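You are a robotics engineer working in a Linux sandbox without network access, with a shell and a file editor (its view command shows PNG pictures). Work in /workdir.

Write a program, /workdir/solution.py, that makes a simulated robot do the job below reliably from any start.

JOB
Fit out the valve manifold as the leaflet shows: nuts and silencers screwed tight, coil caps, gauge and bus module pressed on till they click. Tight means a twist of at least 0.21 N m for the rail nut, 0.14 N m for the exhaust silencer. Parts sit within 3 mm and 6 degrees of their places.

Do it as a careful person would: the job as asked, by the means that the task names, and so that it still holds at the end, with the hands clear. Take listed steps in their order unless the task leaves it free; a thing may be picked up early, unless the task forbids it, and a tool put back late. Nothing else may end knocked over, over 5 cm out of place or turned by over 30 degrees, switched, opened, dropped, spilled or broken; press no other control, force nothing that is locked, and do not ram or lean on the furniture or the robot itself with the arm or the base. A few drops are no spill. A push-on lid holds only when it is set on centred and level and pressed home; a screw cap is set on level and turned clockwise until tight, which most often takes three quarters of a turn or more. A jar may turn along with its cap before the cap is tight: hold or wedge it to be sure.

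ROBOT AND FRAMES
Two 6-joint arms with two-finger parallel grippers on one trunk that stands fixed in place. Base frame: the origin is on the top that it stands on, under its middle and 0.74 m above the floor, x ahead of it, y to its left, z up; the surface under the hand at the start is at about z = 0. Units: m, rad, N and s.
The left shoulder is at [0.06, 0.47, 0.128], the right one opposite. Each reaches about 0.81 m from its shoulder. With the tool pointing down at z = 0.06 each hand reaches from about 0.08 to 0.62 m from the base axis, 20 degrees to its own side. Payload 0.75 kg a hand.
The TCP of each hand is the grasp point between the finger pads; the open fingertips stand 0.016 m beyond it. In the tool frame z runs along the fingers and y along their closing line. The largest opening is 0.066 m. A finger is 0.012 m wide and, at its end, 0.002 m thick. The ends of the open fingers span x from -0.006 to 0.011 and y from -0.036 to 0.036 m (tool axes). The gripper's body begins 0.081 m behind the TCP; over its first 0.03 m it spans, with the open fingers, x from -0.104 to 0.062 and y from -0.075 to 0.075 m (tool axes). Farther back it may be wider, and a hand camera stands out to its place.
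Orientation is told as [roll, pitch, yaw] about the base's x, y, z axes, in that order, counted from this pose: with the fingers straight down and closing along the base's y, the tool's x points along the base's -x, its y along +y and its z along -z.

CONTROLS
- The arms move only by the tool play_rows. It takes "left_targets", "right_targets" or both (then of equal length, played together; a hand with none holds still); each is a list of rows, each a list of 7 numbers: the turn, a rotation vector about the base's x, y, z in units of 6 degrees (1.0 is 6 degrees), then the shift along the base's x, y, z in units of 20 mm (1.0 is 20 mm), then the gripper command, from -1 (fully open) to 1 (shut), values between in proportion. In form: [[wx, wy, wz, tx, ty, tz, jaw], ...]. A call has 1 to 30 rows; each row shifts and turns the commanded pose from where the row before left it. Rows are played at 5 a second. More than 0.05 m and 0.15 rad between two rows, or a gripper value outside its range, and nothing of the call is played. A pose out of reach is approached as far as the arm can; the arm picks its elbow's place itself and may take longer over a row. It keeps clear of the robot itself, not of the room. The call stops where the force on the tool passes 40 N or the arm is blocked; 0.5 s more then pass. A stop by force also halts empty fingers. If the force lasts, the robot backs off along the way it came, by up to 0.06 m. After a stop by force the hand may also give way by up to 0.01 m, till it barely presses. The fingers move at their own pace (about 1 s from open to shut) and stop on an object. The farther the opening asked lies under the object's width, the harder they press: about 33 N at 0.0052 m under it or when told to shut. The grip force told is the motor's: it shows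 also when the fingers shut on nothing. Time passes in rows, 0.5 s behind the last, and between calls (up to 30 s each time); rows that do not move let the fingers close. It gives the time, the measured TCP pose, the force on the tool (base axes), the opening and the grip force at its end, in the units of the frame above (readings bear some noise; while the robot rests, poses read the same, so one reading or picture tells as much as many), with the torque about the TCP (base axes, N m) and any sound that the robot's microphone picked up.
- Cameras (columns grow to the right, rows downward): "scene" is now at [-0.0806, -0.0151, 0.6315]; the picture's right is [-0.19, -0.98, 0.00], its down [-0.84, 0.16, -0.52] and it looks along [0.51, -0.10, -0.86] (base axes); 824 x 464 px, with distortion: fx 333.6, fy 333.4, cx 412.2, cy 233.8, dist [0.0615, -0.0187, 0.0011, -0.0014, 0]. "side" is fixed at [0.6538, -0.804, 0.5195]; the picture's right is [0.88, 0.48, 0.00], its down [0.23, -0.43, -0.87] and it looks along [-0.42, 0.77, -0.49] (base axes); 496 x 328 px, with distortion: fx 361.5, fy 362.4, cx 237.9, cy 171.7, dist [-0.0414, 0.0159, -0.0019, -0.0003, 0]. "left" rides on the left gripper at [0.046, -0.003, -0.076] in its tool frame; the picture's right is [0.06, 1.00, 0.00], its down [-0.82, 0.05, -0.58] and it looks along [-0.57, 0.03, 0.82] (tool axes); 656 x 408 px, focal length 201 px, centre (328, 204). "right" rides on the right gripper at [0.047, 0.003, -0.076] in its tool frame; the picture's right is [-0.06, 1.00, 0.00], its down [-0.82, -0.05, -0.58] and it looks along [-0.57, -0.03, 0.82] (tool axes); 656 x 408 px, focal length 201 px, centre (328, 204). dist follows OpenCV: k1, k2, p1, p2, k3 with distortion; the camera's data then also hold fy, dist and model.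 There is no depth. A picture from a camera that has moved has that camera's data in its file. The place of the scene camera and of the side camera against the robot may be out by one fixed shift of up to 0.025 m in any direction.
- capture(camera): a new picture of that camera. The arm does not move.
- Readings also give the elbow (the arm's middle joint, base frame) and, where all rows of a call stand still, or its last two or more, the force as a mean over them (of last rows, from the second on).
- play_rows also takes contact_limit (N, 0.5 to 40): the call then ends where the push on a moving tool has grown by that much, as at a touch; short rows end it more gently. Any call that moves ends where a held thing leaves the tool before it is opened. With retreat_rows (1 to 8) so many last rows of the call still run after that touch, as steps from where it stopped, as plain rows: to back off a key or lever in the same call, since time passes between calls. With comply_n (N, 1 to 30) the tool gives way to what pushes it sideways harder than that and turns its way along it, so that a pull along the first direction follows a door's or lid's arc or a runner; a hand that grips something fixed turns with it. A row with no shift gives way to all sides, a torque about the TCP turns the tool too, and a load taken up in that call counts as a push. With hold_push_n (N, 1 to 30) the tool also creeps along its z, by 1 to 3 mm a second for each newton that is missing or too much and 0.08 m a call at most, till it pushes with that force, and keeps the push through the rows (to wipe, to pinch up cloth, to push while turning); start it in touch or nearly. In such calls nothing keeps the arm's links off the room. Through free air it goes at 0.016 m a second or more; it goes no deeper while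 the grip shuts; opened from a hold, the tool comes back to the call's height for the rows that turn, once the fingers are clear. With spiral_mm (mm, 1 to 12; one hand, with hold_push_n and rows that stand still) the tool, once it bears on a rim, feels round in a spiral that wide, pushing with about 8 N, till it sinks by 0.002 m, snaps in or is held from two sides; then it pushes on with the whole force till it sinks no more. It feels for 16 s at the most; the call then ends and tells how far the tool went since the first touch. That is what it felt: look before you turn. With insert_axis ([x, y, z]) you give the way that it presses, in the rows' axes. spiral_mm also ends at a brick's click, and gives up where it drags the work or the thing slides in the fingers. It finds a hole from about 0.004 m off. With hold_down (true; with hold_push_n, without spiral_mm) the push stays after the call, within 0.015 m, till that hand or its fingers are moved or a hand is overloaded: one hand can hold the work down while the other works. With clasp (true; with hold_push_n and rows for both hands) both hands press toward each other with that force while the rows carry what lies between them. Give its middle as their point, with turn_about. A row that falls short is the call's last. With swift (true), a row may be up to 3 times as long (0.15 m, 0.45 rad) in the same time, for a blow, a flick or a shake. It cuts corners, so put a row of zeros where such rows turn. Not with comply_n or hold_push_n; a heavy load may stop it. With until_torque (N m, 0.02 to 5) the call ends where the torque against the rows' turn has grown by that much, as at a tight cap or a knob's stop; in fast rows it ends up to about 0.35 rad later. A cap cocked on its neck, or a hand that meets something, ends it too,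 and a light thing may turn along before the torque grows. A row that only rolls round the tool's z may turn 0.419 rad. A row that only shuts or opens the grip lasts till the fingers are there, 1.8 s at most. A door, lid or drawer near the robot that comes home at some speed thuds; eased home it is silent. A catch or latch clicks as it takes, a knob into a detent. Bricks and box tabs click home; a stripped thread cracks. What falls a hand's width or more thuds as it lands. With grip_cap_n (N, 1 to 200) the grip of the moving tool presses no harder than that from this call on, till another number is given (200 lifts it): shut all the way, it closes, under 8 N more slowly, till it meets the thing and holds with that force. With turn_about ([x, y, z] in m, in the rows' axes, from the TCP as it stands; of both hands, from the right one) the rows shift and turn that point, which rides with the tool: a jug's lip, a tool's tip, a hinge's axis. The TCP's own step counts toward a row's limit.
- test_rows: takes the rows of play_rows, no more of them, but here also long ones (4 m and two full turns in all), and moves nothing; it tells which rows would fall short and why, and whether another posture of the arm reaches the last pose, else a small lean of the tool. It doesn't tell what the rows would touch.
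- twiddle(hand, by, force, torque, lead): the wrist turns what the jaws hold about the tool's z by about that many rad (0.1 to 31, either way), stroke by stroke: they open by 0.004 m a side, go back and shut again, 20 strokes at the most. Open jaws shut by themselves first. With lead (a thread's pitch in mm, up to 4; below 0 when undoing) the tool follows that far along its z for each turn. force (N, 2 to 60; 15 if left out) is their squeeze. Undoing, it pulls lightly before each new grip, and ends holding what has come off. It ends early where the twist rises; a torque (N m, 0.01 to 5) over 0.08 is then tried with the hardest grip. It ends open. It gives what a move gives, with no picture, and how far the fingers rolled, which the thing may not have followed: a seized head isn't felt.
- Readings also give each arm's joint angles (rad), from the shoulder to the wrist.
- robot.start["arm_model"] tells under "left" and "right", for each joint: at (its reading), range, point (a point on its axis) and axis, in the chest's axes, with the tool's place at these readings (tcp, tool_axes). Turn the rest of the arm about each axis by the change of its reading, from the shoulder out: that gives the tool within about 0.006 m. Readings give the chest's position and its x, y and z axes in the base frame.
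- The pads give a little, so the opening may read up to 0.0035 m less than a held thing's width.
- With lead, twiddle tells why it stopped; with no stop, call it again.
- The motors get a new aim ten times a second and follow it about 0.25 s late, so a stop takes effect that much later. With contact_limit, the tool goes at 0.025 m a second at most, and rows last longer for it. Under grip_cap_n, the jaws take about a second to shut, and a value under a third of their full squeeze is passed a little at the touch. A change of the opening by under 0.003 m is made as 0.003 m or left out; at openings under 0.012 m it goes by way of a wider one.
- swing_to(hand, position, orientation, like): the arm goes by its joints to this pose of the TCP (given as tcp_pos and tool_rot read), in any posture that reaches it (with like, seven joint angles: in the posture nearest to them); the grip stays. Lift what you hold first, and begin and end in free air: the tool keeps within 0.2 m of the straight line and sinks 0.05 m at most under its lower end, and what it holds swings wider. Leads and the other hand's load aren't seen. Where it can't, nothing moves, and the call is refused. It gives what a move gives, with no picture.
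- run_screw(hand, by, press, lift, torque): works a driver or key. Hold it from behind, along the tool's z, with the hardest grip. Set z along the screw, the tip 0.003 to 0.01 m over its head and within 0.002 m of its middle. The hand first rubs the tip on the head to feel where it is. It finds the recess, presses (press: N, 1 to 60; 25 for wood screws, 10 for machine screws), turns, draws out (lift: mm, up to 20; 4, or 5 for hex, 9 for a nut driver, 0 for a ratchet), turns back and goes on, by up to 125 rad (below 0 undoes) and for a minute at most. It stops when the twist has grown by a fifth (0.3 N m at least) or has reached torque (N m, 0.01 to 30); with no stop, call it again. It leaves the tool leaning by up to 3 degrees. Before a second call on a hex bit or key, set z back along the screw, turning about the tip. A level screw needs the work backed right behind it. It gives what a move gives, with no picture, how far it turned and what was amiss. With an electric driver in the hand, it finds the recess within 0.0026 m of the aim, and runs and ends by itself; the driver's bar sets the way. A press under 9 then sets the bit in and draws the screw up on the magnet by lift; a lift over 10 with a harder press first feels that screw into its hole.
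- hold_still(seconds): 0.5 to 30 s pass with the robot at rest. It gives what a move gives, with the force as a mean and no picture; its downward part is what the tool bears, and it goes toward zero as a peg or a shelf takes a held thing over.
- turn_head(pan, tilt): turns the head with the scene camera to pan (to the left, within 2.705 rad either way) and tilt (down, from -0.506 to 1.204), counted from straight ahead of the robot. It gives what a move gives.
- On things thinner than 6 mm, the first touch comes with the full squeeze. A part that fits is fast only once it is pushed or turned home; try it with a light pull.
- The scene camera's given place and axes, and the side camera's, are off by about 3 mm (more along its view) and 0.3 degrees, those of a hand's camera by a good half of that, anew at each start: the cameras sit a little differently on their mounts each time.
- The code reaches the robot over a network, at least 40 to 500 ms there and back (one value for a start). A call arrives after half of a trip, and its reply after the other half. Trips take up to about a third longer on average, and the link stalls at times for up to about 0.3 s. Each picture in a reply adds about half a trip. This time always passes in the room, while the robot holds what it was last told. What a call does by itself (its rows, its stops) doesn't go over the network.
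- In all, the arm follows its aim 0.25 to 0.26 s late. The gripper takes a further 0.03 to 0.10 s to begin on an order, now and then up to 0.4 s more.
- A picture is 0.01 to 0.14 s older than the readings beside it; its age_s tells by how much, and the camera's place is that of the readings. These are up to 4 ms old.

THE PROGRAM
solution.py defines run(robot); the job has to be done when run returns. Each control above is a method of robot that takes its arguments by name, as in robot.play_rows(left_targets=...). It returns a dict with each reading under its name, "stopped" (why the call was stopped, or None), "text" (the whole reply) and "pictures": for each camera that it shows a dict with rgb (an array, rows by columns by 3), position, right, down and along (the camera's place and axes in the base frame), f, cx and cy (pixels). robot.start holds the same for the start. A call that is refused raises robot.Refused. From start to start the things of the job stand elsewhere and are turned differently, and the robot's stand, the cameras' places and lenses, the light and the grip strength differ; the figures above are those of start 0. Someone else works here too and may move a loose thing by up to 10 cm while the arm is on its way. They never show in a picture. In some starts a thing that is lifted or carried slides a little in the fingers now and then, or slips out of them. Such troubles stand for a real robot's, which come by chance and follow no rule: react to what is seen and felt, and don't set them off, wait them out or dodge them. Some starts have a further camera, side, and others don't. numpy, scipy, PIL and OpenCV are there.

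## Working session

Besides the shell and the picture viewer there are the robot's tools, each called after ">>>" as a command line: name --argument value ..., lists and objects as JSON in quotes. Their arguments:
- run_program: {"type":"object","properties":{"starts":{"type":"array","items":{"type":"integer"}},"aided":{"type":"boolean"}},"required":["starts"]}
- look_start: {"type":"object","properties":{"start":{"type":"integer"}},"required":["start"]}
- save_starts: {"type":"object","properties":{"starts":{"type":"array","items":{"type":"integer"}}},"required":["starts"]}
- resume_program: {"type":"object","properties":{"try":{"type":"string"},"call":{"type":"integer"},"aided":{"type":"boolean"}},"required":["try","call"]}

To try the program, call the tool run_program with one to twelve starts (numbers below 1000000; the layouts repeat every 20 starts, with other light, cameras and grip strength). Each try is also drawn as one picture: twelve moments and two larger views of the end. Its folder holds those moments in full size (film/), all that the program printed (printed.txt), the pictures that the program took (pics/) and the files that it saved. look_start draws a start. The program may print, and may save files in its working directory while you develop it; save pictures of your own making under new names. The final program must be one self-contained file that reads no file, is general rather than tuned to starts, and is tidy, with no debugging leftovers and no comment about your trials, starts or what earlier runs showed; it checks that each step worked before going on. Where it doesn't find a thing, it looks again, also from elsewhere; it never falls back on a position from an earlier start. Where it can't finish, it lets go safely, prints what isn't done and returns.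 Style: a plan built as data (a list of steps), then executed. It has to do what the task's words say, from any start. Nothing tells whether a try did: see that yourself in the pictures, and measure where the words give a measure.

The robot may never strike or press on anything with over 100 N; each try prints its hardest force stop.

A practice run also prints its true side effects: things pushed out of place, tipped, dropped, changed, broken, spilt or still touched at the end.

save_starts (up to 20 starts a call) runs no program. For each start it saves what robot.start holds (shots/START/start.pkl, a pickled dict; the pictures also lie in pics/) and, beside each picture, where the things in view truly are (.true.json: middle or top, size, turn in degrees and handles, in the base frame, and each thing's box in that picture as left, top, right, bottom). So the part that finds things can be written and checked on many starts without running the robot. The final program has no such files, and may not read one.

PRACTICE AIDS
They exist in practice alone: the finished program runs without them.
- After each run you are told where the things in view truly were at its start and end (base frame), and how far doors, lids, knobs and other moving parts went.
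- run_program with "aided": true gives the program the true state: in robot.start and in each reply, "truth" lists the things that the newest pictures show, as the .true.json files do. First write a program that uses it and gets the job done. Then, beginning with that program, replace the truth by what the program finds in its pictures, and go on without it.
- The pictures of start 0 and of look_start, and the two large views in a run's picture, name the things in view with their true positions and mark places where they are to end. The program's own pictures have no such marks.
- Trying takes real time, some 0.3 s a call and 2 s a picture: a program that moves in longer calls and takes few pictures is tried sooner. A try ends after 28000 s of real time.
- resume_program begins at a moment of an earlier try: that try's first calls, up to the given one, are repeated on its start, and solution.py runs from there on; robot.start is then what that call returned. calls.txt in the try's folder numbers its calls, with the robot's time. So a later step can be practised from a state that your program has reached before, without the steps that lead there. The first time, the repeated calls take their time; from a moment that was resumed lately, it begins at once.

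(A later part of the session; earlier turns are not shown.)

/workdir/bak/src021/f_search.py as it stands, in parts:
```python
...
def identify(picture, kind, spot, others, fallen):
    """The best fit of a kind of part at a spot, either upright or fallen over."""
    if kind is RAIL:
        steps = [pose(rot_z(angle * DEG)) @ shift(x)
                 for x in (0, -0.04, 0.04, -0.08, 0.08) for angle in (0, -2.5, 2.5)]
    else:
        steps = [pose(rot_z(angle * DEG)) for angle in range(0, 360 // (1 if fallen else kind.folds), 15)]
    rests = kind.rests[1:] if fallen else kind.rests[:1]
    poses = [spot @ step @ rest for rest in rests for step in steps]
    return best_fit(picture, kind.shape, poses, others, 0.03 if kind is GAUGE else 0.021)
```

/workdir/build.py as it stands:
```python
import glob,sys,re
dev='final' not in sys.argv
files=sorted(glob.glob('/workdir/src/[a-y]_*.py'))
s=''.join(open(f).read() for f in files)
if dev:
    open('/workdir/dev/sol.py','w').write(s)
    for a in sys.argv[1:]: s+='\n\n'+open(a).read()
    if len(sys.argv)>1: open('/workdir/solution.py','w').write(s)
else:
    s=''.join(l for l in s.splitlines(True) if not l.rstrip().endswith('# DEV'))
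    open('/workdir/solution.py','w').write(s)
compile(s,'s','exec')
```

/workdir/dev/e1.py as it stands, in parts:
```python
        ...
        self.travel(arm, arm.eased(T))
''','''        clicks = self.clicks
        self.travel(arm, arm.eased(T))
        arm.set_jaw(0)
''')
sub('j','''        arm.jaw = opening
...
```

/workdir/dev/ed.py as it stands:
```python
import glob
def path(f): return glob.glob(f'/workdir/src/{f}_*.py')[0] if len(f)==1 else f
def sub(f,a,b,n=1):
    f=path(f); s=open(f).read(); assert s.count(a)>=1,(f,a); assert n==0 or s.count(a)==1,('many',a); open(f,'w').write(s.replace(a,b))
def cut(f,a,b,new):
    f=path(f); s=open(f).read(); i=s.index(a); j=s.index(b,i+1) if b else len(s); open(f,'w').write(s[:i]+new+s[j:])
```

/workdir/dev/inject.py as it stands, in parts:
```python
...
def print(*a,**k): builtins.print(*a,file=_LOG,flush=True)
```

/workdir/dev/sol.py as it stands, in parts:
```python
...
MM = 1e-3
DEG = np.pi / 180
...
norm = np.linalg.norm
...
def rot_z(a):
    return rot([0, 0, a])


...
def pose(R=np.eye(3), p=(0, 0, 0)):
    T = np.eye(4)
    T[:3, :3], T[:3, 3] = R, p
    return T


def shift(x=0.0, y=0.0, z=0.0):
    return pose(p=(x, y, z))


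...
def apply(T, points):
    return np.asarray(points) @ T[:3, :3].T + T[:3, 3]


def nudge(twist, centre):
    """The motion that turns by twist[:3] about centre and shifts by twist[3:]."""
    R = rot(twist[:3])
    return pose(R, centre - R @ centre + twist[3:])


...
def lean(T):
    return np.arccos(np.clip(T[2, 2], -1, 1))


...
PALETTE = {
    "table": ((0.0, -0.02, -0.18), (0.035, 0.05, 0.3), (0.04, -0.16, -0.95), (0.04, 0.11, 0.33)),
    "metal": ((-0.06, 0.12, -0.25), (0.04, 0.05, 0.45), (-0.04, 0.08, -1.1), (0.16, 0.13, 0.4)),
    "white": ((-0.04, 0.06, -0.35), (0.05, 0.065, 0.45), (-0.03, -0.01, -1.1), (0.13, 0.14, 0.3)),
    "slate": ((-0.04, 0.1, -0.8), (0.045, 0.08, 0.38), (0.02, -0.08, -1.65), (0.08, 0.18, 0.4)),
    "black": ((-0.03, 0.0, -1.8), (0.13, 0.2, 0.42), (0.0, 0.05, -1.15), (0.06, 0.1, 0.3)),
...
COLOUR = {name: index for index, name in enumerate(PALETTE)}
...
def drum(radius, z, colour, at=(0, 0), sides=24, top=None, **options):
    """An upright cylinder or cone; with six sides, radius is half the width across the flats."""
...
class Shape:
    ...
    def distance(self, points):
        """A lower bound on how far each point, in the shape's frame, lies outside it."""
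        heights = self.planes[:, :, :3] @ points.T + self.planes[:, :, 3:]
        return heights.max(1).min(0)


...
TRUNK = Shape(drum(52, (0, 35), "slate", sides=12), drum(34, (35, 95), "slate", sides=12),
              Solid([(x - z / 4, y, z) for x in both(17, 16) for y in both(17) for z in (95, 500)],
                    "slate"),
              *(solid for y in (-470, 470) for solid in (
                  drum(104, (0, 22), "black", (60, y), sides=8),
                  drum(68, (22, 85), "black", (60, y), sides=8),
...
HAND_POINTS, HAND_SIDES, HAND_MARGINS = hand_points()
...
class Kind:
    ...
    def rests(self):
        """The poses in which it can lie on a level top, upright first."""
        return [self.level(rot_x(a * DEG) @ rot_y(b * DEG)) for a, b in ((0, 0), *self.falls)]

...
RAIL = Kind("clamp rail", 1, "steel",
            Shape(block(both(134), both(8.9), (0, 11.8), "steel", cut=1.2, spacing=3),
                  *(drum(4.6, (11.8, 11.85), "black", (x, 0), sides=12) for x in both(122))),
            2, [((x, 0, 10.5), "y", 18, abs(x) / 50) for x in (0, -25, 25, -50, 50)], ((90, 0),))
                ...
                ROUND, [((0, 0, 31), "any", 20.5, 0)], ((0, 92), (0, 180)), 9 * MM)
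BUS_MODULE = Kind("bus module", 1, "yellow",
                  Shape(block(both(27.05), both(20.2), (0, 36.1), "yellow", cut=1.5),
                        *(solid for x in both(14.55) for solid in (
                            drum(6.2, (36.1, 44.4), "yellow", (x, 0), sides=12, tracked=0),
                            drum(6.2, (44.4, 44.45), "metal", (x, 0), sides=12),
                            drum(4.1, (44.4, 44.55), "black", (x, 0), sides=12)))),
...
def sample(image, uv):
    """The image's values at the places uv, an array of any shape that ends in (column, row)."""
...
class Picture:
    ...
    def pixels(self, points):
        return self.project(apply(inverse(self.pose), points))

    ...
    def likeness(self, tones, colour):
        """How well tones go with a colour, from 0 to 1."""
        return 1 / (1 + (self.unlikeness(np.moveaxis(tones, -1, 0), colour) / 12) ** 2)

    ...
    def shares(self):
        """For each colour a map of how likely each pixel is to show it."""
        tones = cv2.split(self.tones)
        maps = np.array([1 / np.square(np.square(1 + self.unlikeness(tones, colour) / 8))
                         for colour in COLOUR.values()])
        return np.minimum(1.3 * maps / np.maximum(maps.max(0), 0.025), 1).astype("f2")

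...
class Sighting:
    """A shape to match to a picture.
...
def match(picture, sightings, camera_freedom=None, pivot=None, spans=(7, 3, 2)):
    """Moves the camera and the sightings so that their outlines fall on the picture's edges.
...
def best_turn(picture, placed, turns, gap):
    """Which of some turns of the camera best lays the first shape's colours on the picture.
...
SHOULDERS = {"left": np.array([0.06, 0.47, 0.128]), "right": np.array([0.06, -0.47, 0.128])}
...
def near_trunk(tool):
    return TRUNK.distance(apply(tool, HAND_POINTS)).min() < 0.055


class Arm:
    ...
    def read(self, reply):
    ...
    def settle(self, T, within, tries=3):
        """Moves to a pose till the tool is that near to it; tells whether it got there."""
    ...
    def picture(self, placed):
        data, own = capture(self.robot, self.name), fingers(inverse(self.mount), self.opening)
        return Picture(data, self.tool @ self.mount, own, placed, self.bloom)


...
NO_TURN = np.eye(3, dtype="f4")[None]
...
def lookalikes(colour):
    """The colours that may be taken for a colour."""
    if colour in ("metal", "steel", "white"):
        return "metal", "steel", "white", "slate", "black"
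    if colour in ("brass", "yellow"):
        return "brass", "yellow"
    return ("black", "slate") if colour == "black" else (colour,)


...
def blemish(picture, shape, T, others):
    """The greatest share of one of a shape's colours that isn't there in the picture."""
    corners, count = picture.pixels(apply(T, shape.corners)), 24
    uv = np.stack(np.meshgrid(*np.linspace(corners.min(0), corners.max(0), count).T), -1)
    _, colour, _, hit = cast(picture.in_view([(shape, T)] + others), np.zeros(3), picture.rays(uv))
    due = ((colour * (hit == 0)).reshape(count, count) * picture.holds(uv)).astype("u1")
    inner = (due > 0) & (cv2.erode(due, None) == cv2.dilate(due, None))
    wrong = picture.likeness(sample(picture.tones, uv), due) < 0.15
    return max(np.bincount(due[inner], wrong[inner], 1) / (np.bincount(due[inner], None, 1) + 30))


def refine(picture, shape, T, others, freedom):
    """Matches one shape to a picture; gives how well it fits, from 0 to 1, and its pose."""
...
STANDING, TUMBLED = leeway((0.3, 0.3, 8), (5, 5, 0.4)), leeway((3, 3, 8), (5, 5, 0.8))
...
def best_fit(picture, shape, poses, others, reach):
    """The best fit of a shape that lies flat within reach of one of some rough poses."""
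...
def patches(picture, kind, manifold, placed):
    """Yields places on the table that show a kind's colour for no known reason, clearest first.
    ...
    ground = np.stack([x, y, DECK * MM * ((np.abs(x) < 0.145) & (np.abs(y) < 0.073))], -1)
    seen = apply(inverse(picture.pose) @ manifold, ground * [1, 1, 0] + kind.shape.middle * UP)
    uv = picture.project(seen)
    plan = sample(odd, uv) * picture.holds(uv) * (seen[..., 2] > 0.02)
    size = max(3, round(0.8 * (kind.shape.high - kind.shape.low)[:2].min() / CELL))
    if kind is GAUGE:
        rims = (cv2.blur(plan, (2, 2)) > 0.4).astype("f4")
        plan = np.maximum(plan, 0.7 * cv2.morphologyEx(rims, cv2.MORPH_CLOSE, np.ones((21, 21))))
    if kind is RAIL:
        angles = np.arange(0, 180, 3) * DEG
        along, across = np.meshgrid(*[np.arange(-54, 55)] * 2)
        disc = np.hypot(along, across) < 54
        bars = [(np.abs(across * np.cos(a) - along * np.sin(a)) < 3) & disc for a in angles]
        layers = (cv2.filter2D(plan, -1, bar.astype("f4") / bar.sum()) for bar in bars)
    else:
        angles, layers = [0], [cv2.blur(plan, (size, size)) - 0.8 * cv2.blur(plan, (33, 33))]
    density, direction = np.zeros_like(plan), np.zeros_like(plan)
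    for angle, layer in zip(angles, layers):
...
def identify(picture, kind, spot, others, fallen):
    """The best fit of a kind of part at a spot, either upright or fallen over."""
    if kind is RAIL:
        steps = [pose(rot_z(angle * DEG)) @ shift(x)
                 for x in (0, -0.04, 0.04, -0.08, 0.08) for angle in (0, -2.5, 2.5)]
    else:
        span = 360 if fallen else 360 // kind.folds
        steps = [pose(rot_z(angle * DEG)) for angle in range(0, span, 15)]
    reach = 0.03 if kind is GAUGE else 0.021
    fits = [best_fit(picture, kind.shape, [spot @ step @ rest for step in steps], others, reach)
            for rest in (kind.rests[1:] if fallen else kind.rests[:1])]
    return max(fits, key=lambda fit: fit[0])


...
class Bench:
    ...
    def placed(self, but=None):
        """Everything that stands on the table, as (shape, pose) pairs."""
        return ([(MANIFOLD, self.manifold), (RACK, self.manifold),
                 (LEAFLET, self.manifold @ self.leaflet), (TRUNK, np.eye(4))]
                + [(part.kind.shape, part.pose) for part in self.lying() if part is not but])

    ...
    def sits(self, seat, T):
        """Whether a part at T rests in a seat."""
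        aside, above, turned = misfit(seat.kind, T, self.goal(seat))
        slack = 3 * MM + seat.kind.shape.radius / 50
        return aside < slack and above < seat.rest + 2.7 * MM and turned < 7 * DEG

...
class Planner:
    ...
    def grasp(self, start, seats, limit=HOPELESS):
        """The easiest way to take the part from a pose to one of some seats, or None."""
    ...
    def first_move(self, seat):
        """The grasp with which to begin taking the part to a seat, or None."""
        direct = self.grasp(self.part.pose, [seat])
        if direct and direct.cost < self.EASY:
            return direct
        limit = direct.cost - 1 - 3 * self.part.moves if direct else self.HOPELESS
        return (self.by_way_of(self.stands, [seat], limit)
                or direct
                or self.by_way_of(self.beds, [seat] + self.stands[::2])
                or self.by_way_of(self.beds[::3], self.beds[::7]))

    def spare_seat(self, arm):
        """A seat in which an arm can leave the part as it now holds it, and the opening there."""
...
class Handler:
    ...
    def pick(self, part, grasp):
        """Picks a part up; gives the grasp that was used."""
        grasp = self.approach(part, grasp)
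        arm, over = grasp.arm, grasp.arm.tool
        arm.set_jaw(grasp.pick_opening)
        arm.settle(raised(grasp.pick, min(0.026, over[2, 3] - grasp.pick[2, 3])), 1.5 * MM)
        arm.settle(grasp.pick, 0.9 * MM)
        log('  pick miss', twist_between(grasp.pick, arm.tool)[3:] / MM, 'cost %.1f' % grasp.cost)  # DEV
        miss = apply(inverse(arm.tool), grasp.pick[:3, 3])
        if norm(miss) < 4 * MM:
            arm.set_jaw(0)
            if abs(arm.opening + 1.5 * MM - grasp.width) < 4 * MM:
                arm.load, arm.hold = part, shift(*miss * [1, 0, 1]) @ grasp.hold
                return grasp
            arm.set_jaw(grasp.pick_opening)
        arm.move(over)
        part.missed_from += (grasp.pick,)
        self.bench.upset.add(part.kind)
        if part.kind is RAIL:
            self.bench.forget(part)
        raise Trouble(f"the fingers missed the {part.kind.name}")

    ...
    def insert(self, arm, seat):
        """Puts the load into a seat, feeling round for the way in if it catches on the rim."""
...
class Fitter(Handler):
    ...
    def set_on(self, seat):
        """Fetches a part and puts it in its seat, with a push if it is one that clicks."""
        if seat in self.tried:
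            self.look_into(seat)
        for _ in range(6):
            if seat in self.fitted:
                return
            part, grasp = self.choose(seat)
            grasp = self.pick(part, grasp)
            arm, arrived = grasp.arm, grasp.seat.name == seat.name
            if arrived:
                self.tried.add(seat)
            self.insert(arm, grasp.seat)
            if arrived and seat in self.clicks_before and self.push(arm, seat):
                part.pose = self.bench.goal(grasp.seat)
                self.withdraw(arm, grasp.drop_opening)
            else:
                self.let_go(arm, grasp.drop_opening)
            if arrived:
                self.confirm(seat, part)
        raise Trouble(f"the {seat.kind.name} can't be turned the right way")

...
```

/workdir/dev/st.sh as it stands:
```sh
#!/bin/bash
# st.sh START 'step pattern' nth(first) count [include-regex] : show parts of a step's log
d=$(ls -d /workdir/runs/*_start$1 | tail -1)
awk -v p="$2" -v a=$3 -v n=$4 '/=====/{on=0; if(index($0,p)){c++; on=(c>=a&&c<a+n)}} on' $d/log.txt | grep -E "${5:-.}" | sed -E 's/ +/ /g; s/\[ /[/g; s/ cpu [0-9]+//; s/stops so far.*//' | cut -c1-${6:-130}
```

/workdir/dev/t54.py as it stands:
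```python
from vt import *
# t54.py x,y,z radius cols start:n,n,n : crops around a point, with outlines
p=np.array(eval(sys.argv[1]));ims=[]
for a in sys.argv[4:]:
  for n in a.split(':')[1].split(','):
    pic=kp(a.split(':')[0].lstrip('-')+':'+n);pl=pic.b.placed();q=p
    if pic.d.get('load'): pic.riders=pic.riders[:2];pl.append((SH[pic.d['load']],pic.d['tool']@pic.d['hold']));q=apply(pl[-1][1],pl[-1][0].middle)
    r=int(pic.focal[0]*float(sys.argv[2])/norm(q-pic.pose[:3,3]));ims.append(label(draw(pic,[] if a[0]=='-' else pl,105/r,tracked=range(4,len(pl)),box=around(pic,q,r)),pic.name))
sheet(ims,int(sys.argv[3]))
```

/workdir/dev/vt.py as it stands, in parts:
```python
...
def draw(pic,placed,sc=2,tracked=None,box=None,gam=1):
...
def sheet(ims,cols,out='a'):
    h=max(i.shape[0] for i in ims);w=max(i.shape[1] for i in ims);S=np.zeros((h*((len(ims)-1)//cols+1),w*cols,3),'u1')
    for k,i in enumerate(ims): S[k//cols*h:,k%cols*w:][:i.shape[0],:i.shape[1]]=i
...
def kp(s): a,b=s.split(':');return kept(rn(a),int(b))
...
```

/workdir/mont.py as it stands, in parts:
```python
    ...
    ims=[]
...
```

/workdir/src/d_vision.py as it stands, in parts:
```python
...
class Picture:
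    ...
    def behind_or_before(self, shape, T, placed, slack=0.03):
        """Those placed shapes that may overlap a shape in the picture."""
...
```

```bash
cd /workdir && cat > /tmp/e5.py <<'E'
import sys; sys.path.insert(0,'/workdir/dev')
from ed import *
sub('e','''    return TRUNK.distance(apply(tool, HAND_POINTS)).min() < 0.055
''','''    """Whether the gripper comes close to the trunk or to the upright through a shoulder."""
    points = apply(tool, HAND_POINTS)
    return (TRUNK.distance(points).min() < 0.03
            or any(norm((points - at)[:, :2], axis=1).min() < 0.135 for at in SHOULDERS.values()))
''')
sub('h','''        """The grasp with which to begin taking the part to a seat, or None."""
        direct = self.grasp(self.part.pose, [seat])
        if direct and direct.cost < self.EASY:
            return direct
''','''        """The grasp with which to begin taking the part to a seat, or None.

        If a dial can't easily be turned right on the way, it is turned once it stands in its seat.
        """
        direct = self.grasp(self.part.pose, [seat])
        easy = self.EASY / 2 if seat.dial else self.EASY
        if direct and (direct.cost < easy or self.bench.sits(seat, self.part.pose)):
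            return direct
        if seat.dial:
            return self.first_move(replace(seat, name=f"{seat.name} at all", dial=False))
''')
sub('j','''            self.insert(arm, grasp.seat)
            if arrived and''','''            clicks = self.clicks
            self.insert(arm, grasp.seat)
            arrived |= seat.dial and self.clicks > clicks
            if arrived and''')
sub('i','''        arm.settle(grasp.pick, 0.9 * MM)
''','''        if not arm.settle(grasp.pick, 0.9 * MM):
            arm.settle(grasp.pick, 1.6 * MM, tries=2)
''')
sub('i','''grasp.width) < 4 * MM:''','''grasp.width) < 5 * MM:''')
E
python /tmp/e5.py && python build.py && for s in 167 172; do echo "== $s"; dev/st.sh $s 'press on bus' 1 3 'choose|TROUBLE|lowered|confirm|pick miss|snap|(locate|check|found) bus|pic [0-9]|stopped' 130 | sed -E 's/ None//; s/bus module //' | awk '/pic [0-9]/{p=$2; next} {print p, $0}'; done; grep -h "choose" runs/029*/log.txt | grep -E "table|rack" | awk '{print $4}' | tr '\n' ' '; grep -h "choose" runs/029*/log.txt | awk '$4>4.5' | sed -E 's/ +/ /g' | grep -vE "table|rack"
```

```text
== 167
  choose left cost 0.4 the connector [345.5 321.3 -0.7] slant 1
135  check 0.91 d=0.13 [347.9 320.2 -0.8] moved [2.4 -1.1 -0.1] lean 1
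135  pick miss [-0.5 -0.2 -0.2] cost 0.3
135 1246.4 l n15 [364.4 277. 143.5] F [7. -5. 4.] Mz -0.03 op 0.0/25 stopped in row 7 (left hand): the held thing left the tool; the c
135 TROUBLE the slipped out of the fingers
136  locate 0.04 r[0.1 0. -0.5] t[-0.7 0. -0.7]
137  found 0.97 [336.5 328.8 40.2] lean 176
137  choose left cost 8.5 the table [336.5 328.8 40.2] slant 60
138  check 0.90 d=0.11 [337. 332.4 -2.6] moved [0.5 3.5 -42.9] lean 0
138  pick miss [-2.3 0. -1.1] cost 4.0
142  locate 0.49 r[3. 3.2 1.5] t[-1.5 -1.3 2.8]
142  check 0.68 d=0.14 [368.8 251.1 24.7] moved [2.3 4. 3.7] lean 97
142  choose left cost 4.9 the table [368.8 251.1 24.7] slant 59
143  check 0.64 d=0.10 [393. 269. 43.3] moved [24.2 17.9 18.6] lean 178
143 TROUBLE the can't be gripped as planned
143  choose left cost 8.0 the table [393. 269. 43.3] slant 58
144  check 0.70 d=0.10 [400.3 282.5 19.9] moved [7.3 13.5 -23.4] lean 89
145  check 0.74 d=0.13 [388.2 268.6 43.3] moved [-12.1 -13.9 23.3] lean 179
146  check 0.65 d=0.10 [388.6 266.8 42.3] moved [0.4 -1.8 -1. ] lean 178
146  pick miss [-0.1 0.2 -0.1] cost 4.0
150  locate 0.80 r[2.7 0.5 -0.3] t[-0.3 -0.6 -0.1]
150  choose left cost 4.6 the table [367.8 246.9 17. ] slant 55
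151  check 0.89 d=0.11 [384.2 263.1 -2.9] moved [16.5 16.2 -19.9] lean 0
152  check 0.87 d=0.13 [381.3 262.1 -0.9] moved [-2.9 -1. 2. ] lean 1
152  pick miss [-0.3 -0.6 -0.6] cost 0.1
156  locate 0.92 r[-0.5 -0.7 -0.2] t[0. 0.5 0.7]
156  choose left cost 0.3 the connector [380. 260.1 -1.5] slant 1
157  check 0.93 d=0.13 [380. 259.9 -0.6] moved [-0. -0.2 0.9] lean 1
157  pick miss [-0.1 0.2 -0.5] cost 0.3
161  lowered True r[-0.1 -0.1 -0. ] t[0.2 -0.2 4.8]
161 1441.0 l n2 [371.1 103.8 54.6] F [-1. 1. 12.] Mz -0.01 op 41.0/33 heard: snap
161  confirm the connector True r[0. 0. 0.] t[0. 0. 0.]
== 172
  choose left cost 0.3 the connector [390.7 418.5 -0.7] slant 0
123  check 0.94 d=0.13 [387.5 417.7 -0.1] moved [-3.2 -0.8 0.6] lean 1
123  pick miss [-0.7 -0.1 -0.1] cost 0.3
123 1008.1 l n20 [388.9 409.7 136.5] F [0. -0. 1.] Mz 0.03 op 0.0/23 stopped in row 5 (left hand): the held thing left the tool; the c
123 TROUBLE the slipped out of the fingers
124  locate 0.02 r[-0.4 0.1 0. ] t[-0.1 0.1 -0.2]
125  found 0.82 [379.9 418.8 0.4] lean 0
125  choose left cost 0.3 the connector [379.9 418.8 0.4] slant 0
126  check 0.94 d=0.13 [380. 418.4 0.3] moved [0.1 -0.4 -0.1] lean 1
126  pick miss [-0.3 0.1 -0.4] cost 0.3
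130  lowered True r[0.1 -0.2 -0.1] t[0.4 0. 4.9]
130 1051.1 l n2 [326.3 103.7 55. ] F [9. -11. 19.] Mz -0.02 op 41.1/33 heard: snap
130  confirm the connector True r[0. 0. -0.] t[0. 0. 0.]
1.7 0.2 2.4 8.5 4.9 8.0 4.6 2.5 1.1 10.8 9.5 9.5 9.5 1.3 1.0 1.1 0.8 2.8 2.2 1.9 0.6  choose right cost 11.2 the gauge port [ 394.8 -129.8 4.7] slant 46
 choose right cost 9.6 the gauge port [ 396.3 -128.7 4.5] slant 44
 choose left cost 4.9 station 6 [ 90.3 -66.4 -1.6] slant 30
 choose right cost 6.0 coil 6 [ 202.7 -172.1 -0.9] slant 31
```

```bash
cd /workdir && OMP_NUM_THREADS=1 python dev/t54.py 0.337,0.33,0.02 0.06 2 167:137,138 && cp v/a.png v/b.png && OMP_NUM_THREADS=1 python dev/t54.py 0.383,0.262,0.02 0.06 4 167:142,143,144,145,146,150,151,152 && python -c "
import cv2,numpy as np
a=cv2.imread('v/a.png');b=cv2.imread('v/b.png');S=np.zeros((a.shape[0]+b.shape[0],a.shape[1],3),'u1');S[:b.shape[0],:b.shape[1]]=b;S[b.shape[0]:]=a;cv2.imwrite('v/a.png',S);print(S.shape)"
```

```text
(630, 840, 3)
```

View /workdir/v/a.png

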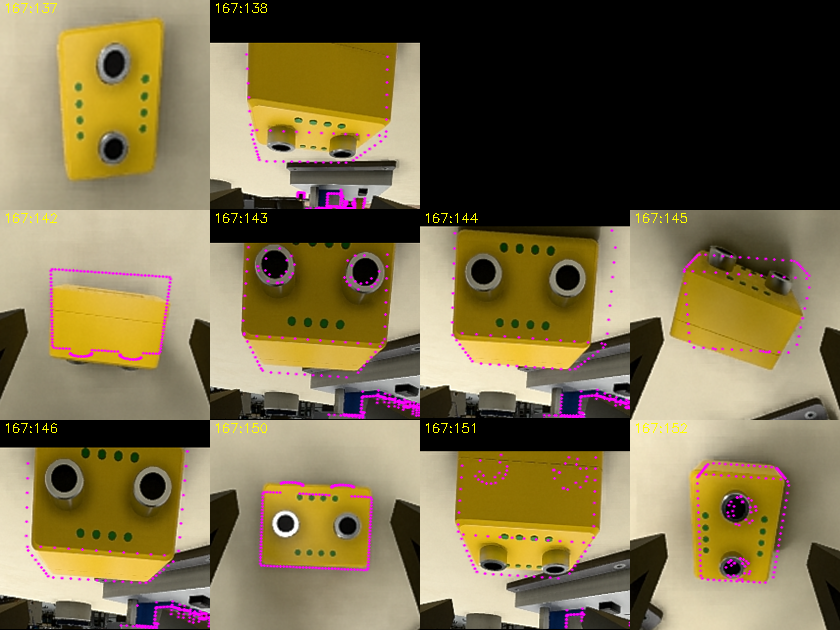

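```bash
cd /workdir && sed -n '/def likeness/,/def [a-z]*(/p' src/d_vision.py | head -30; grep -n -B1 -A16 "^PALETTE\|^COLOUR" src/*.py | cut -d- -f3- | head -40; cat > dev/t66.py <<'E'
from vt import *
for a in sys.argv[1:]:
    pic=kp(a); K=BUS_MODULE
    part=[p for p in pic.b.parts if p.kind is K]
    others=pic.b.placed(but=part[0] if part else None)
    spot=next(patches(pic,K,pic.b.manifold,others))
    for i,rest in enumerate(K.rests):
        steps=[pose(rot_z(x*DEG)) for x in range(0,360,15)]
        s,T=best_fit(pic,K.shape,[spot@st@rest for st in steps],others,0.021)
        o=pic.behind_or_before(K.shape,T,others)
        print(a,i,'%.2f blem %.2f'%(s,blemish(pic,K.shape,T,o)),(apply(T,K.shape.middle)*1e3).round(),end=' | ')
    print()
E
cd dev && OMP_NUM_THREADS=1 python t66.py 167:137 167:142 167:145 167:150 167:152 172:125 167:143
```

```text
    def likeness(self, tones, colour):
        """How well tones go with a colour, from 0 to 1."""
        return 1 / (1 + (self.unlikeness(np.moveaxis(tones, -1, 0), colour) / 12) ** 2)

    @cached_property
    def shares(self):
# table; the first two level off for strong colours.
src/b_solids.py:8:PALETTE = {
    "table": ((0.0, -0.02, -0.18), (0.035, 0.05, 0.3), (0.04, -0.16, -0.95), (0.04, 0.11, 0.33)),
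    "metal": ((-0.06, 0.12, -0.25), (0.04, 0.05, 0.45), (-0.04, 0.08, -1.1), (0.16, 0.13, 0.4)),
    "white": ((-0.04, 0.06, -0.35), (0.05, 0.065, 0.45), (-0.03, -0.01, -1.1), (0.13, 0.14, 0.3)),
    "slate": ((-0.04, 0.1, -0.8), (0.045, 0.08, 0.38), (0.02, -0.08, -1.65), (0.08, 0.18, 0.4)),
    "black": ((-0.03, 0.0, -1.8), (0.13, 0.2, 0.42), (0.0, 0.05, -1.15), (0.06, 0.1, 0.3)),
    "red": ((0.56, 0.0, -1.0), (0.12, 0.12, 0.5), (0.38, -0.05, -0.8), (0.12, 0.14, 0.45)),
    "maroon": ((0.45, 0.02, -2.0), (0.2, 0.1, 0.35), (0.0, 0.13, -0.8), (0.08, 0.06, 0.5)),
    "blue": ((-0.33, 0.39, -0.95), (0.14, 0.09, 0.45), (-0.15, 0.35, -0.5), (0.08, 0.08, 0.35)),
    "green": ((-0.46, -0.26, -1.1), (0.13, 0.13, 0.5), (-0.4, -0.28, -1.9), (0.13, 0.15, 0.35)),
    "brass": ((0.11, -0.54, -0.7), (0.045, 0.11, 0.42), (0.09, -0.35, -0.5), (0.05, 0.11, 0.4)),
    "yellow": ((0.065, -0.58, -0.45), (0.045, 0.11, 0.42), (0.06, -0.35, -0.6), (0.05, 0.12, 0.5)),
}
src/b_solids.py:21:PALETTE["steel"] = PALETTE["metal"]
src/b_solids.py:22:COLOUR = {name: index for index, name in enumerate(PALETTE)}
MAX_FACES = 26


class Solid:
    """The convex hull of some corners (given in mm), with points spread along its edges.

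    tracked tells how much its edges count in a picture, from not at all to fully.
    """

    def __init__(self, corners, colour, spacing=1.6, tracked=1.0):
        self.corners = np.array(corners, float) * MM
        self.colour = COLOUR[colour]
        self.middle = (self.corners.min(0) + self.corners.max(0)) / 2
        self.radius = norm(self.corners - self.middle, axis=1).max()
        hull = ConvexHull(self.corners)
        _, first, face = np.unique(hull.equations.round(5) + 0.0, axis=0, return_index=True,
167:137 0 0.90 blem 0.00 [337. 330.  23.] | 167:137 1 0.42 blem 0.00 [344. 323.  27.] | 167:137 2 0.84 blem 0.00 [338. 331.  18.] | 167:137 3 0.97 blem 0.00 [335. 329.  18.] | 
167:142 0 0.27 blem 0.00 [388. 267.  21.] | 167:142 1 0.31 blem 0.00 [386. 271.  27.] | 167:142 2 0.68 blem 0.00 [385. 266.  22.] | 167:142 3 0.68 blem 0.00 [388. 268.  20.] | 
167:145 0 0.35 blem 0.00 [384. 266.  21.] | 167:145 1 0.49 blem 0.00 [390. 266.  27.] | 167:145 2 0.75 blem 0.00 [383. 263.  22.] | 167:145 3 0.75 blem 0.00 [387. 268.  21.] | 
167:150 0 0.98 blem 0.01 [382. 262.  21.] | 167:150 1 0.67 blem 0.01 [374. 259.  24.] | 167:150 2 0.80 blem 0.02 [382. 262.  16.] | 167:150 3 0.98 blem 0.01 [382. 262.  14.] | 
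167:152 0 0.86 blem 0.01 [381. 262.  22.] | 167:152 1 0.60 blem 0.02 [379. 271.  27.] | 167:152 2 0.79 blem 0.02 [381. 261.  16.] | 167:152 3 0.96 blem 0.02 [381. 262.  14.] | 
172:125 0 0.86 blem 0.00 [380. 419.  23.] | 172:125 1 0.61 blem 0.03 [371. 422.  29.] | 172:125 2 0.76 blem 0.05 [380. 418.  18.] | 172:125 3 0.87 blem 0.05 [378. 419.  20.] | 
167:143 0 0.57 blem 0.00 [ 552. -210.   22.] | 167:143 1 0.28 blem 0.00 [ 526. -202.   28.] | 167:143 2 0.52 blem 0.00 [ 556. -270.   20.] | 167:143 3 0.32 blem 0.00 [ 621. -860.   21.] | 
```

```bash
cd /workdir/dev && cat > t67.py <<'E'
from vt import *
ims=[]
for a in sys.argv[1:]:
    pic=kp(a); K=BUS_MODULE
    part=[p for p in pic.b.parts if p.kind is K]
    others=pic.b.placed(but=part[0] if part else None)
    spot=pose(np.eye(3),[0.385,0.266,0])
    steps=[pose(rot_z(x*DEG)) for x in range(0,360,15)]
    s,T=best_fit(pic,K.shape,[spot@st@K.rests[2] for st in steps],others,0.021)
    sg=Sighting(K.shape,T,None); match(pic,[sg],spans=(2,))
    print(a,'%.2f sup %.2f'%(s,sg.support),'lean %.1f'%(lean(T)/DEG), apply(T,K.shape.middle)*1e3)
    u,v=pic.pixels(apply(T,K.shape.middle))
    ims.append(draw(pic,[(K.shape,T)],2,box=(int(u-80),int(v-70),int(u+80),int(v+70))))
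sheet(ims,3)
E
OMP_NUM_THREADS=1 python t67.py 167:142 167:145 167:146
```

```text
167:142 0.63 sup 0.59 lean 93.9 [385.98 267.19  22.46]
167:145 0.75 sup 0.81 lean 90.6 [383.14 263.5   22.06]
167:146 0.88 sup 0.90 lean 89.2 [382.5  262.94  21.25]
```

View /workdir/v/a.png

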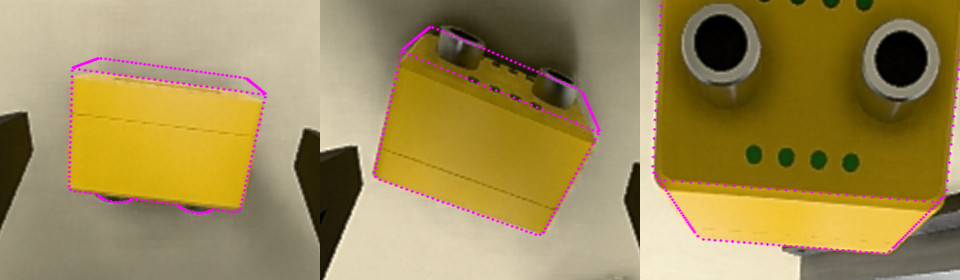

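```bash
cd /workdir && sed -n '/def tones/,/def cover/p' src/d_vision.py; sed -n '/^def best_turn/,/^def turn_to_fit/p;/^def scan/,/^def /p' src/d_vision.py; grep -n "^def \|^class " src/d_vision.py
```

```text
def best_turn(picture, placed, turns, gap):
    """Which of some turns of the camera best lays the first shape's colours on the picture.

    Looks gap pixels to either side of the outline. Gives the score, from 0 to 1, and the turn.
    """
    line = outline(picture, placed, [0], gap, most=260)
    keep = line.sides[:, 0] != line.sides[:, 1]
    if keep.sum() < 8:
        return 0.0, np.eye(3)
    score, contrast = line.weight[keep] / line.weight[keep].sum(), 0
    faint = COLOUR["steel"] in placed[0][0].colours
    for side, sign in enumerate((-1, 1)):
        rays = picture.rays(line.uv[keep] + sign * gap * line.normal[keep])
        uv = picture.project(rays.astype("f4") @ turns)
        column, row = np.rint(uv).clip(0, picture.size - 1).astype(int).transpose(2, 0, 1)
        share, other = (picture.shares[line.sides[keep, k], row, column] for k in (side, 1 - side))
        share = np.maximum(share, 0.7 * line.beyond[keep, side] * (1 - other))
        score = score * np.where(picture.holds(uv), share, 0.5)
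        if faint:
            contrast = contrast + sign * picture.tones[row, column]
    if faint:
        score = score * np.minimum(norm(contrast, axis=-1) / 0.1, 1)
    score = score.sum(1)
    best = np.argmax(score - 0.1 * norm(turns - np.eye(3), axis=(1, 2)))
    return score[best], turns[best].astype(float)


def turns_about(ray, step, count, rolls=(0,)):
    """A grid of turns that swing a ray aside by up to count steps, and roll about it."""
    axes = rot_between(UP, unit(ray)) * step
    steps = range(-count, count + 1)
    return np.array([rot(axes @ v) for v in itertools.product(steps, steps, rolls)], "f4")


def turn_to_fit(picture, placed, reach):
def scan(picture, shape, poses, others, reach, step):
    """Slides each of some poses, level, by up to reach; gives (score, pose) pairs, best first."""
    results, turns, aimed = [], None, None
    for T in poses:
        middle = apply(T, shape.middle)
        ray = apply(inverse(picture.pose), middle)
        if aimed is None or norm(ray - aimed) > 0.02:
            turns, aimed = turns_about(ray, step / norm(ray), round(reach / step)), ray
        gap = max(1.3, 0.8 * step * picture.focal[0] / norm(ray))
        score, turn = best_turn(picture, [(shape, T)] + others, turns, gap)
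        found = picture.on_level(picture.project(ray @ turn), middle[2])[0]
        results.append((score, shift(*(found - middle)) @ T))
    return sorted(results, key=lambda result: -result[0])
5:def sample(image, uv):
14:def camera_pose(data):
22:class Picture:
133:class Outline:
149:def outline(picture, placed, tracked, gap=1.3, most=2000):
180:def edge_candidates(picture, line, span, count=3):
205:def leeway(degrees, millimetres):
212:class Sighting:
227:def match(picture, sightings, camera_freedom=None, pivot=None, spans=(7, 3, 2)):
296:def best_turn(picture, placed, turns, gap):
323:def turns_about(ray, step, count, rolls=(0,)):
330:def turn_to_fit(picture, placed, reach):
338:def scan(picture, shape, poses, others, reach, step):
```

```bash
cd /workdir && sed -n 22,131p src/d_vision.py | grep -v '^$' | sed -n '1,28p;50,100p'
```

```text
class Picture:
    """One picture with its camera. A hand's camera also knows its fingers, which hide things.
    bloom is by how many pixels white spreads into black.
    """
    LOOKS = np.array(list(PALETTE.values()), "f4").reshape(-1, 2, 2, 3).transpose(1, 2, 3, 0)
    def __init__(self, data, camera=None, riders=(), placed=(), bloom=BLOOM):
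        self.bloom = bloom
        self.rgb = np.asarray(data["rgb"], "f4")
        self.size = np.array(self.rgb.shape[1::-1])
        self.focal = np.array([data["f"], data.get("fy", data["f"])])
        self.centre = np.array([data["cx"], data["cy"]]) - 0.5
        self.dist = np.array(data.get("dist", np.zeros(5)), float)
        self.pose = camera_pose(data) if camera is None else camera
        self.data = data  # DEV
        self.riders = list(riders)
        self.table = self.table_colour(placed)  # DEV
        self.smooth = cv2.GaussianBlur(self.rgb / self.table_colour(placed), (0, 0), 0.6)
        red, green, blue = cv2.split(np.log(self.smooth + 0.08))
        red, blue = red - green, blue - green
        damping = 1 / np.sqrt(1 + 2 * (red * red + blue * blue))
        self.tones = cv2.merge([red * damping, blue * damping, np.log(self.smooth.mean(2) + 0.08)])
    def table_colour(self, placed):
        """The colour of the bare table where it is well lit."""
        uv = np.mgrid[2:self.size[0]:6, 2:self.size[1]:6].reshape(2, -1).T
        pixels = sample(cv2.blur(self.rgb, (5, 5)), uv) + 1
        pale = (pixels.max(1) < 2.2 * pixels.min(1)) & (pixels[:, 1] > 60)
        near = pale & (np.abs(self.on_level(uv, 0)[:, :2] - [0.3, 0]) < [0.32, 0.54]).all(1)
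        bare = near & ~self.cover(placed, margin=12)[uv[:, 1], uv[:, 0]]
        rays, eye = self.rays(uv) @ self.pose[:3, :3].T, self.pose[:3, 3]
        return eye + rays * ((height - eye[2]) / np.minimum(rays[:, 2:], -1e-3))
    def holds(self, uv, margin=3):
        return ((uv >= margin) & (uv < self.size - margin)).all(-1)
    def unlikeness(self, tones, colour):
        """How far tones, given as three arrays, are from the nearer of a colour's two looks."""
        usual, other = (sum(np.square((t - m[colour]) / s[colour]) for t, m, s in zip(tones, *look))
                        for look in self.LOOKS)
        return np.minimum(usual, other + 2)
    def likeness(self, tones, colour):
        """How well tones go with a colour, from 0 to 1."""
        return 1 / (1 + (self.unlikeness(np.moveaxis(tones, -1, 0), colour) / 12) ** 2)
    @cached_property
    def shares(self):
        """For each colour a map of how likely each pixel is to show it."""
        tones = cv2.split(self.tones)
        maps = np.array([1 / np.square(np.square(1 + self.unlikeness(tones, colour) / 8))
                         for colour in COLOUR.values()])
        return np.minimum(1.3 * maps / np.maximum(maps.max(0), 0.025), 1).astype("f2")
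    def cover(self, placed, colours=PALETTE, margin=2):
        """A mask of the pixels in which the placed shapes, seen from above, show the colours."""
        mask = np.zeros(self.size[::-1], "u1")
        wanted = [COLOUR[name] for name in colours]
        solids = [(apply(T, solid.corners), solid.colour in wanted)
                  for shape, T in self.in_view(placed) for solid in shape.solids]
        for corners, shown in sorted(solids, key=lambda solid: max(solid[0] @ self.pose[2, :3])):
            if corners[:, 2].max() > 0.02:
                uv = np.rint(self.project(corners)).clip(-30000, 30000).astype("i4")
                cv2.fillConvexPoly(mask, cv2.convexHull(uv), int(shown))
        return cv2.dilate(mask, np.ones((2 * margin + 1,) * 2, "u1")) > 0
    def behind_or_before(self, shape, T, placed, slack=0.03):
        """Those placed shapes that may overlap a shape in the picture."""
        def cone(shape, T, slack=0.0):
            ray = apply(T, shape.middle) - self.pose[:3, 3]
            sine = (shape.radius + slack) / norm(ray)
            return unit(ray), np.arcsin(sine) if sine < 1 else np.pi
        axis, width = cone(shape, T, slack)
        return [other for other in placed for ray, spread in [cone(*other)]
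                if np.arccos(np.clip(axis @ ray, -1, 1)) < width + spread]
    def in_view(self, placed):
        """The (shape, pose) pairs in the camera's frame, followed by what rides with it."""
        to_camera = inverse(self.pose)
        return [(shape, to_camera @ T) for shape, T in placed] + self.riders
```

```bash
cd /workdir && cat > /tmp/e6.py <<'E'
import sys; sys.path.insert(0,'/workdir/dev')
from ed import *
sub('b','''PALETTE["steel"] = PALETTE["metal"]
''','''PALETTE["steel"] = PALETTE["metal"]
PALETTE["chrome"] = PALETTE["yellow"][:2] + PALETTE["metal"][2:]
''')
sub('c','''drum(6.2, (36.1, 44.4), "yellow"''','''drum(6.2, (36.1, 44.4), "chrome"''')
sub('f','''        return "metal", "steel", "white", "slate", "black"
    if colour in ("brass", "yellow"):
        return "brass", "yellow"
''','''        return "metal", "steel", "white", "slate", "black", "chrome"
    if colour in ("brass", "yellow"):
        return "brass", "yellow", "chrome"
''')
sub('f','''    wrong = picture.likeness(sample(picture.tones, uv), due) < 0.15
''','''    wrong = picture.likeness(sample(picture.tones, uv), due) < 0.15
    if shape is BUS_MODULE.shape:
        yellow = sample(picture.shares[COLOUR["yellow"]].astype("f4"), uv)
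        wrong = np.maximum(wrong, 3 * (due == COLOUR["yellow"]) * (yellow < 0.1))
''')
E
python /tmp/e6.py; python build.py; cd dev; sed -i 's/    spot=next.*/    spot=pose(np.eye(3),part[0].middle*[1,1,0]) if part and a[4:] not in ("142","143","144","145","146","150","151") else next(patches(pic,K,pic.b.manifold,others)) if not part else pose(np.eye(3),[.383,.263,0])/' t66.py; OMP_NUM_THREADS=1 python t66.py 167:137 167:138 167:150 167:152 172:125 172:123 167:135 167:142 167:145 167:143 167:146 | sed -E 's/ \| [0-9:]+ / | /g; s/\. +/ /g'
```

```text
167:137 0 0.90 blem 0.01 [337 330 23.] | 1 0.39 blem 0.32 [340 330 29.] | 2 0.44 blem 0.36 [338 331 18.] | 3 0.56 blem 0.31 [335 329 18.] | 
167:138 0 0.89 blem 0.00 [337 332 20.] | 1 0.08 blem 0.20 [350 364 27.] | 2 0.26 blem 0.24 [336 345 20.] | 3 0.14 blem 0.24 [344 355 21.] | 
167:150 0 0.93 blem 0.04 [382 262 22.] | 1 0.34 blem 0.41 [374 259 24.] | 2 0.36 blem 0.46 [383 263 16.] | 3 0.32 blem 0.38 [378 259 20.] | 
167:152 0 0.83 blem 0.03 [381 262 22.] | 1 0.35 blem 0.29 [380 271 26.] | 2 0.41 blem 0.37 [381 262 16.] | 3 0.41 blem 0.26 [381 264 23.] | 
172:125 0 0.86 blem 0.00 [380 419 23.] | 1 0.43 blem 0.23 [371 422 29.] | 2 0.47 blem 0.30 [380 418 18.] | 3 0.56 blem 0.29 [378 419 20.] | 
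172:123 0 0.87 blem 0.05 [387 417 22.] | 1 0.42 blem 0.27 [380 419 22.] | 2 0.40 blem 0.36 [386 418 19.] | 3 0.55 blem 0.33 [387 417 14.] | 
167:135 0 0.91 blem 0.02 [347 320 22.] | 1 0.41 blem 0.30 [343 327 29.] | 2 0.40 blem 0.33 [347 322 19.] | 3 0.42 blem 0.26 [347 322 23.] | 
167:142 0 0.26 blem 0.02 [387 269 22.] | 1 0.39 blem 0.09 [386 272 27.] | 2 0.59 blem 0.00 [382 264 23.] | 3 0.57 blem 0.10 [388 267 20.] | 
167:145 0 0.36 blem 0.02 [384 266 21.] | 1 0.49 blem 0.04 [390 275 27.] | 2 0.77 blem 0.00 [383 264 23.] | 3 0.66 blem 0.06 [388 269 21.] | 
167:143 0 0.17 blem 0.39 [373 259 22.] | 1 0.08 blem 0.43 [404 286 27.] | 2 0.31 blem 0.44 [380 258 20.] | 3 0.23 blem 0.47 [393 270 21.] | 
167:146 0 0.17 blem 0.43 [373 260 22.] | 1 0.14 blem 0.43 [404 285 27.] | 2 0.28 blem 0.47 [381 259 20.] | 3 0.24 blem 0.48 [393 270 21.] | 
```

```bash
cd /workdir && cat > /tmp/e7.py <<'E'
import sys; sys.path.insert(0,'/workdir/dev')
from ed import *
sub('f','''        yellow = sample(picture.shares[COLOUR["yellow"]].astype("f4"), uv)
''','''        yellow = sample(picture.shares[[COLOUR["yellow"], COLOUR["brass"]]].sum(0, "f4"), uv)
''')
sub('f','''    """The greatest share of one of a shape's colours that isn't there in the picture."""
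''','''    """The greatest share of one of a shape's colours that isn't there in the picture.

    Only the sockets tell the bus module's top from its other faces, so there a spot counts more.
    """
''')
sub('f','''    fits = [best_fit(picture, kind.shape, [spot @ step @ rest for step in steps], others, reach)
            for rest in (kind.rests[1:] if fallen else kind.rests[:1])]
''','''    fits = [best_fit(picture, kind.shape, [spot @ step @ rest for step in steps], others, reach)
            for rest in rests]
''')
sub('f','''    if kind is RAIL:
        steps = [pose(rot_z(angle * DEG)) @ shift(x)''','''    rests = kind.rests[1:] if fallen else kind.rests[:1]
    if kind is RAIL:
        steps = [pose(rot_z(angle * DEG)) @ shift(x)''')
sub('f','''        span = 360 if fallen else 360 // kind.folds
''','''        span = 180 if fallen else 360 // kind.folds
        rests += [pose(rot_z(np.pi)) @ rest for rest in rests if fallen]
''')
E
python /tmp/e7.py; python build.py; cd dev;  OMP_NUM_THREADS=1 python t66.py 167:137 167:152 172:125 167:142 167:145 167:143 167:146 | sed -E 's/ \| [0-9:]+ / | /g; s/\. +/ /g'
```

```text
167:137 0 0.90 blem 0.01 [337 330 23.] | 1 0.39 blem 0.32 [340 330 29.] | 2 0.44 blem 0.36 [338 331 18.] | 3 0.57 blem 0.31 [335 329 18.] | 
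167:152 0 0.83 blem 0.03 [381 262 22.] | 1 0.35 blem 0.28 [380 271 26.] | 2 0.41 blem 0.36 [381 262 16.] | 3 0.42 blem 0.24 [381 264 23.] | 
172:125 0 0.86 blem 0.00 [380 419 23.] | 1 0.46 blem 0.20 [371 422 29.] | 2 0.48 blem 0.29 [380 418 18.] | 3 0.56 blem 0.29 [378 419 20.] | 
167:142 0 0.26 blem 0.00 [387 269 22.] | 1 0.44 blem 0.04 [386 272 27.] | 2 0.59 blem 0.00 [382 264 23.] | 3 0.64 blem 0.04 [388 267 20.] | 
167:145 0 0.36 blem 0.00 [384 266 21.] | 1 0.51 blem 0.03 [390 275 27.] | 2 0.77 blem 0.00 [383 264 23.] | 3 0.66 blem 0.06 [388 269 21.] | 
167:143 0 0.19 blem 0.31 [373 259 22.] | 1 0.09 blem 0.39 [404 286 27.] | 2 0.34 blem 0.37 [380 258 20.] | 3 0.24 blem 0.42 [393 270 21.] | 
167:146 0 0.18 blem 0.36 [373 260 22.] | 1 0.15 blem 0.38 [404 285 27.] | 2 0.31 blem 0.40 [381 259 20.] | 3 0.27 blem 0.38 [393 270 21.] | 
```

```bash
cd /workdir/dev && cat > t68.py <<'E'
from vt import *
for a in sys.argv[1:]:
    pic=kp(a); K=BUS_MODULE
    part=[p for p in pic.b.parts if p.kind is K]
    others=pic.b.placed(but=part[0] if part else None)
    t=time.time();s,T=identify(pic,K,pose(np.eye(3),[.383,.263,0]),others,True)
    print(a,'%.2f'%s,T[:3,2],(apply(T,K.shape.middle)*1e3).round(),'blem %.2f'%blemish(pic,K.shape,T,pic.behind_or_before(K.shape,T,others)),'%.1fs'%(time.time()-t))
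E
OMP_NUM_THREADS=1 python t68.py 167:142 167:143 167:144 167:145 167:146
```

```text
167:142 0.64 [ 0.02 -0.03 -1.  ] [388. 267.  20.] blem 0.04 0.5s
167:143 0.34 [-0.75 -0.66 -0.02] [380. 258.  20.] blem 0.37 0.5s
167:144 0.41 [-0.73 -0.68 -0.03] [382. 262.  21.] blem 0.33 0.5s
167:145 0.77 [-0.75 -0.67 -0.  ] [383. 264.  23.] blem 0.00 0.5s
167:146 0.32 [ 0.02  0.02 -1.  ] [394. 276.  23.] blem 0.34 0.5s
```

```bash
cd /workdir/dev && cat >> t68.py <<'E'
    u,v=pic.pixels(apply(T,K.shape.middle));print(pic.pose[:3,3])
    globals().setdefault('ims',[]).append(draw(pic,[(K.shape,T)],1.6,box=(int(u-100),int(v-90),int(u+100),int(v+70))))
sheet(ims,3)
E
OMP_NUM_THREADS=1 python t68.py 167:144 167:145
```

```text
167:144 0.41 [-0.73 -0.68 -0.03] [382. 262.  21.] blem 0.33 0.6s
[0.46 0.33 0.07]
167:145 0.77 [-0.75 -0.67 -0.  ] [383. 264.  23.] blem 0.00 0.5s
[0.41 0.31 0.15]
```

View /workdir/v/a.png

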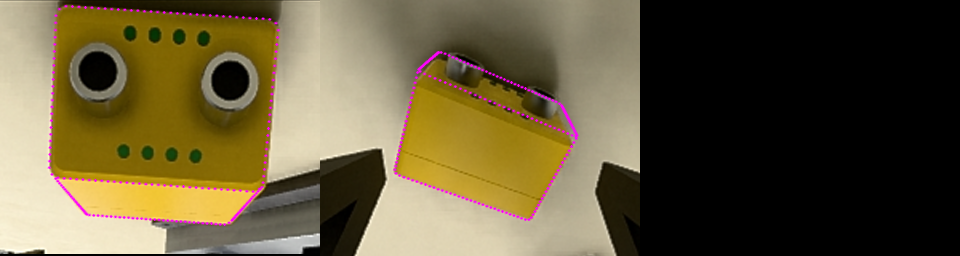

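```bash
cd /workdir/dev && python - <<'E'
s=open('t68.py').read()
s=s.replace("    u,v=","""    T=T@nudge(np.r_[0,np.pi,0,0,0,0],np.array([0,0,0.018])) if abs(T[2,1])>0.5 else T@nudge(np.r_[np.pi,0,0,0,0,0],np.array([0,0,0.018]))
    o=pic.behind_or_before(K.shape,T,others);s,T=refine(pic,K.shape,T,o,TUMBLED);sg=Sighting(K.shape,T,None); match(pic,[sg],spans=(2,))
    print('flip %.2f sup %.2f col %.2f blem %.2f'%(s,sg.support,best_turn(pic,[(K.shape,T)]+o,NO_TURN,2.5)[0],blemish(pic,K.shape,T,o)))
    u,v=""")
open('t69.py','w').write(s)
E
OMP_NUM_THREADS=1 python t69.py 167:144 167:145
```

```text
167:144 0.41 [-0.73 -0.68 -0.03] [382. 262.  21.] blem 0.33 0.6s
flip 0.69 sup 0.93 col 0.56 blem 0.04
[0.46 0.33 0.07]
167:145 0.77 [-0.75 -0.67 -0.  ] [383. 264.  23.] blem 0.00 0.5s
flip 0.63 sup 0.69 col 0.60 blem 0.00
[0.41 0.31 0.15]
```

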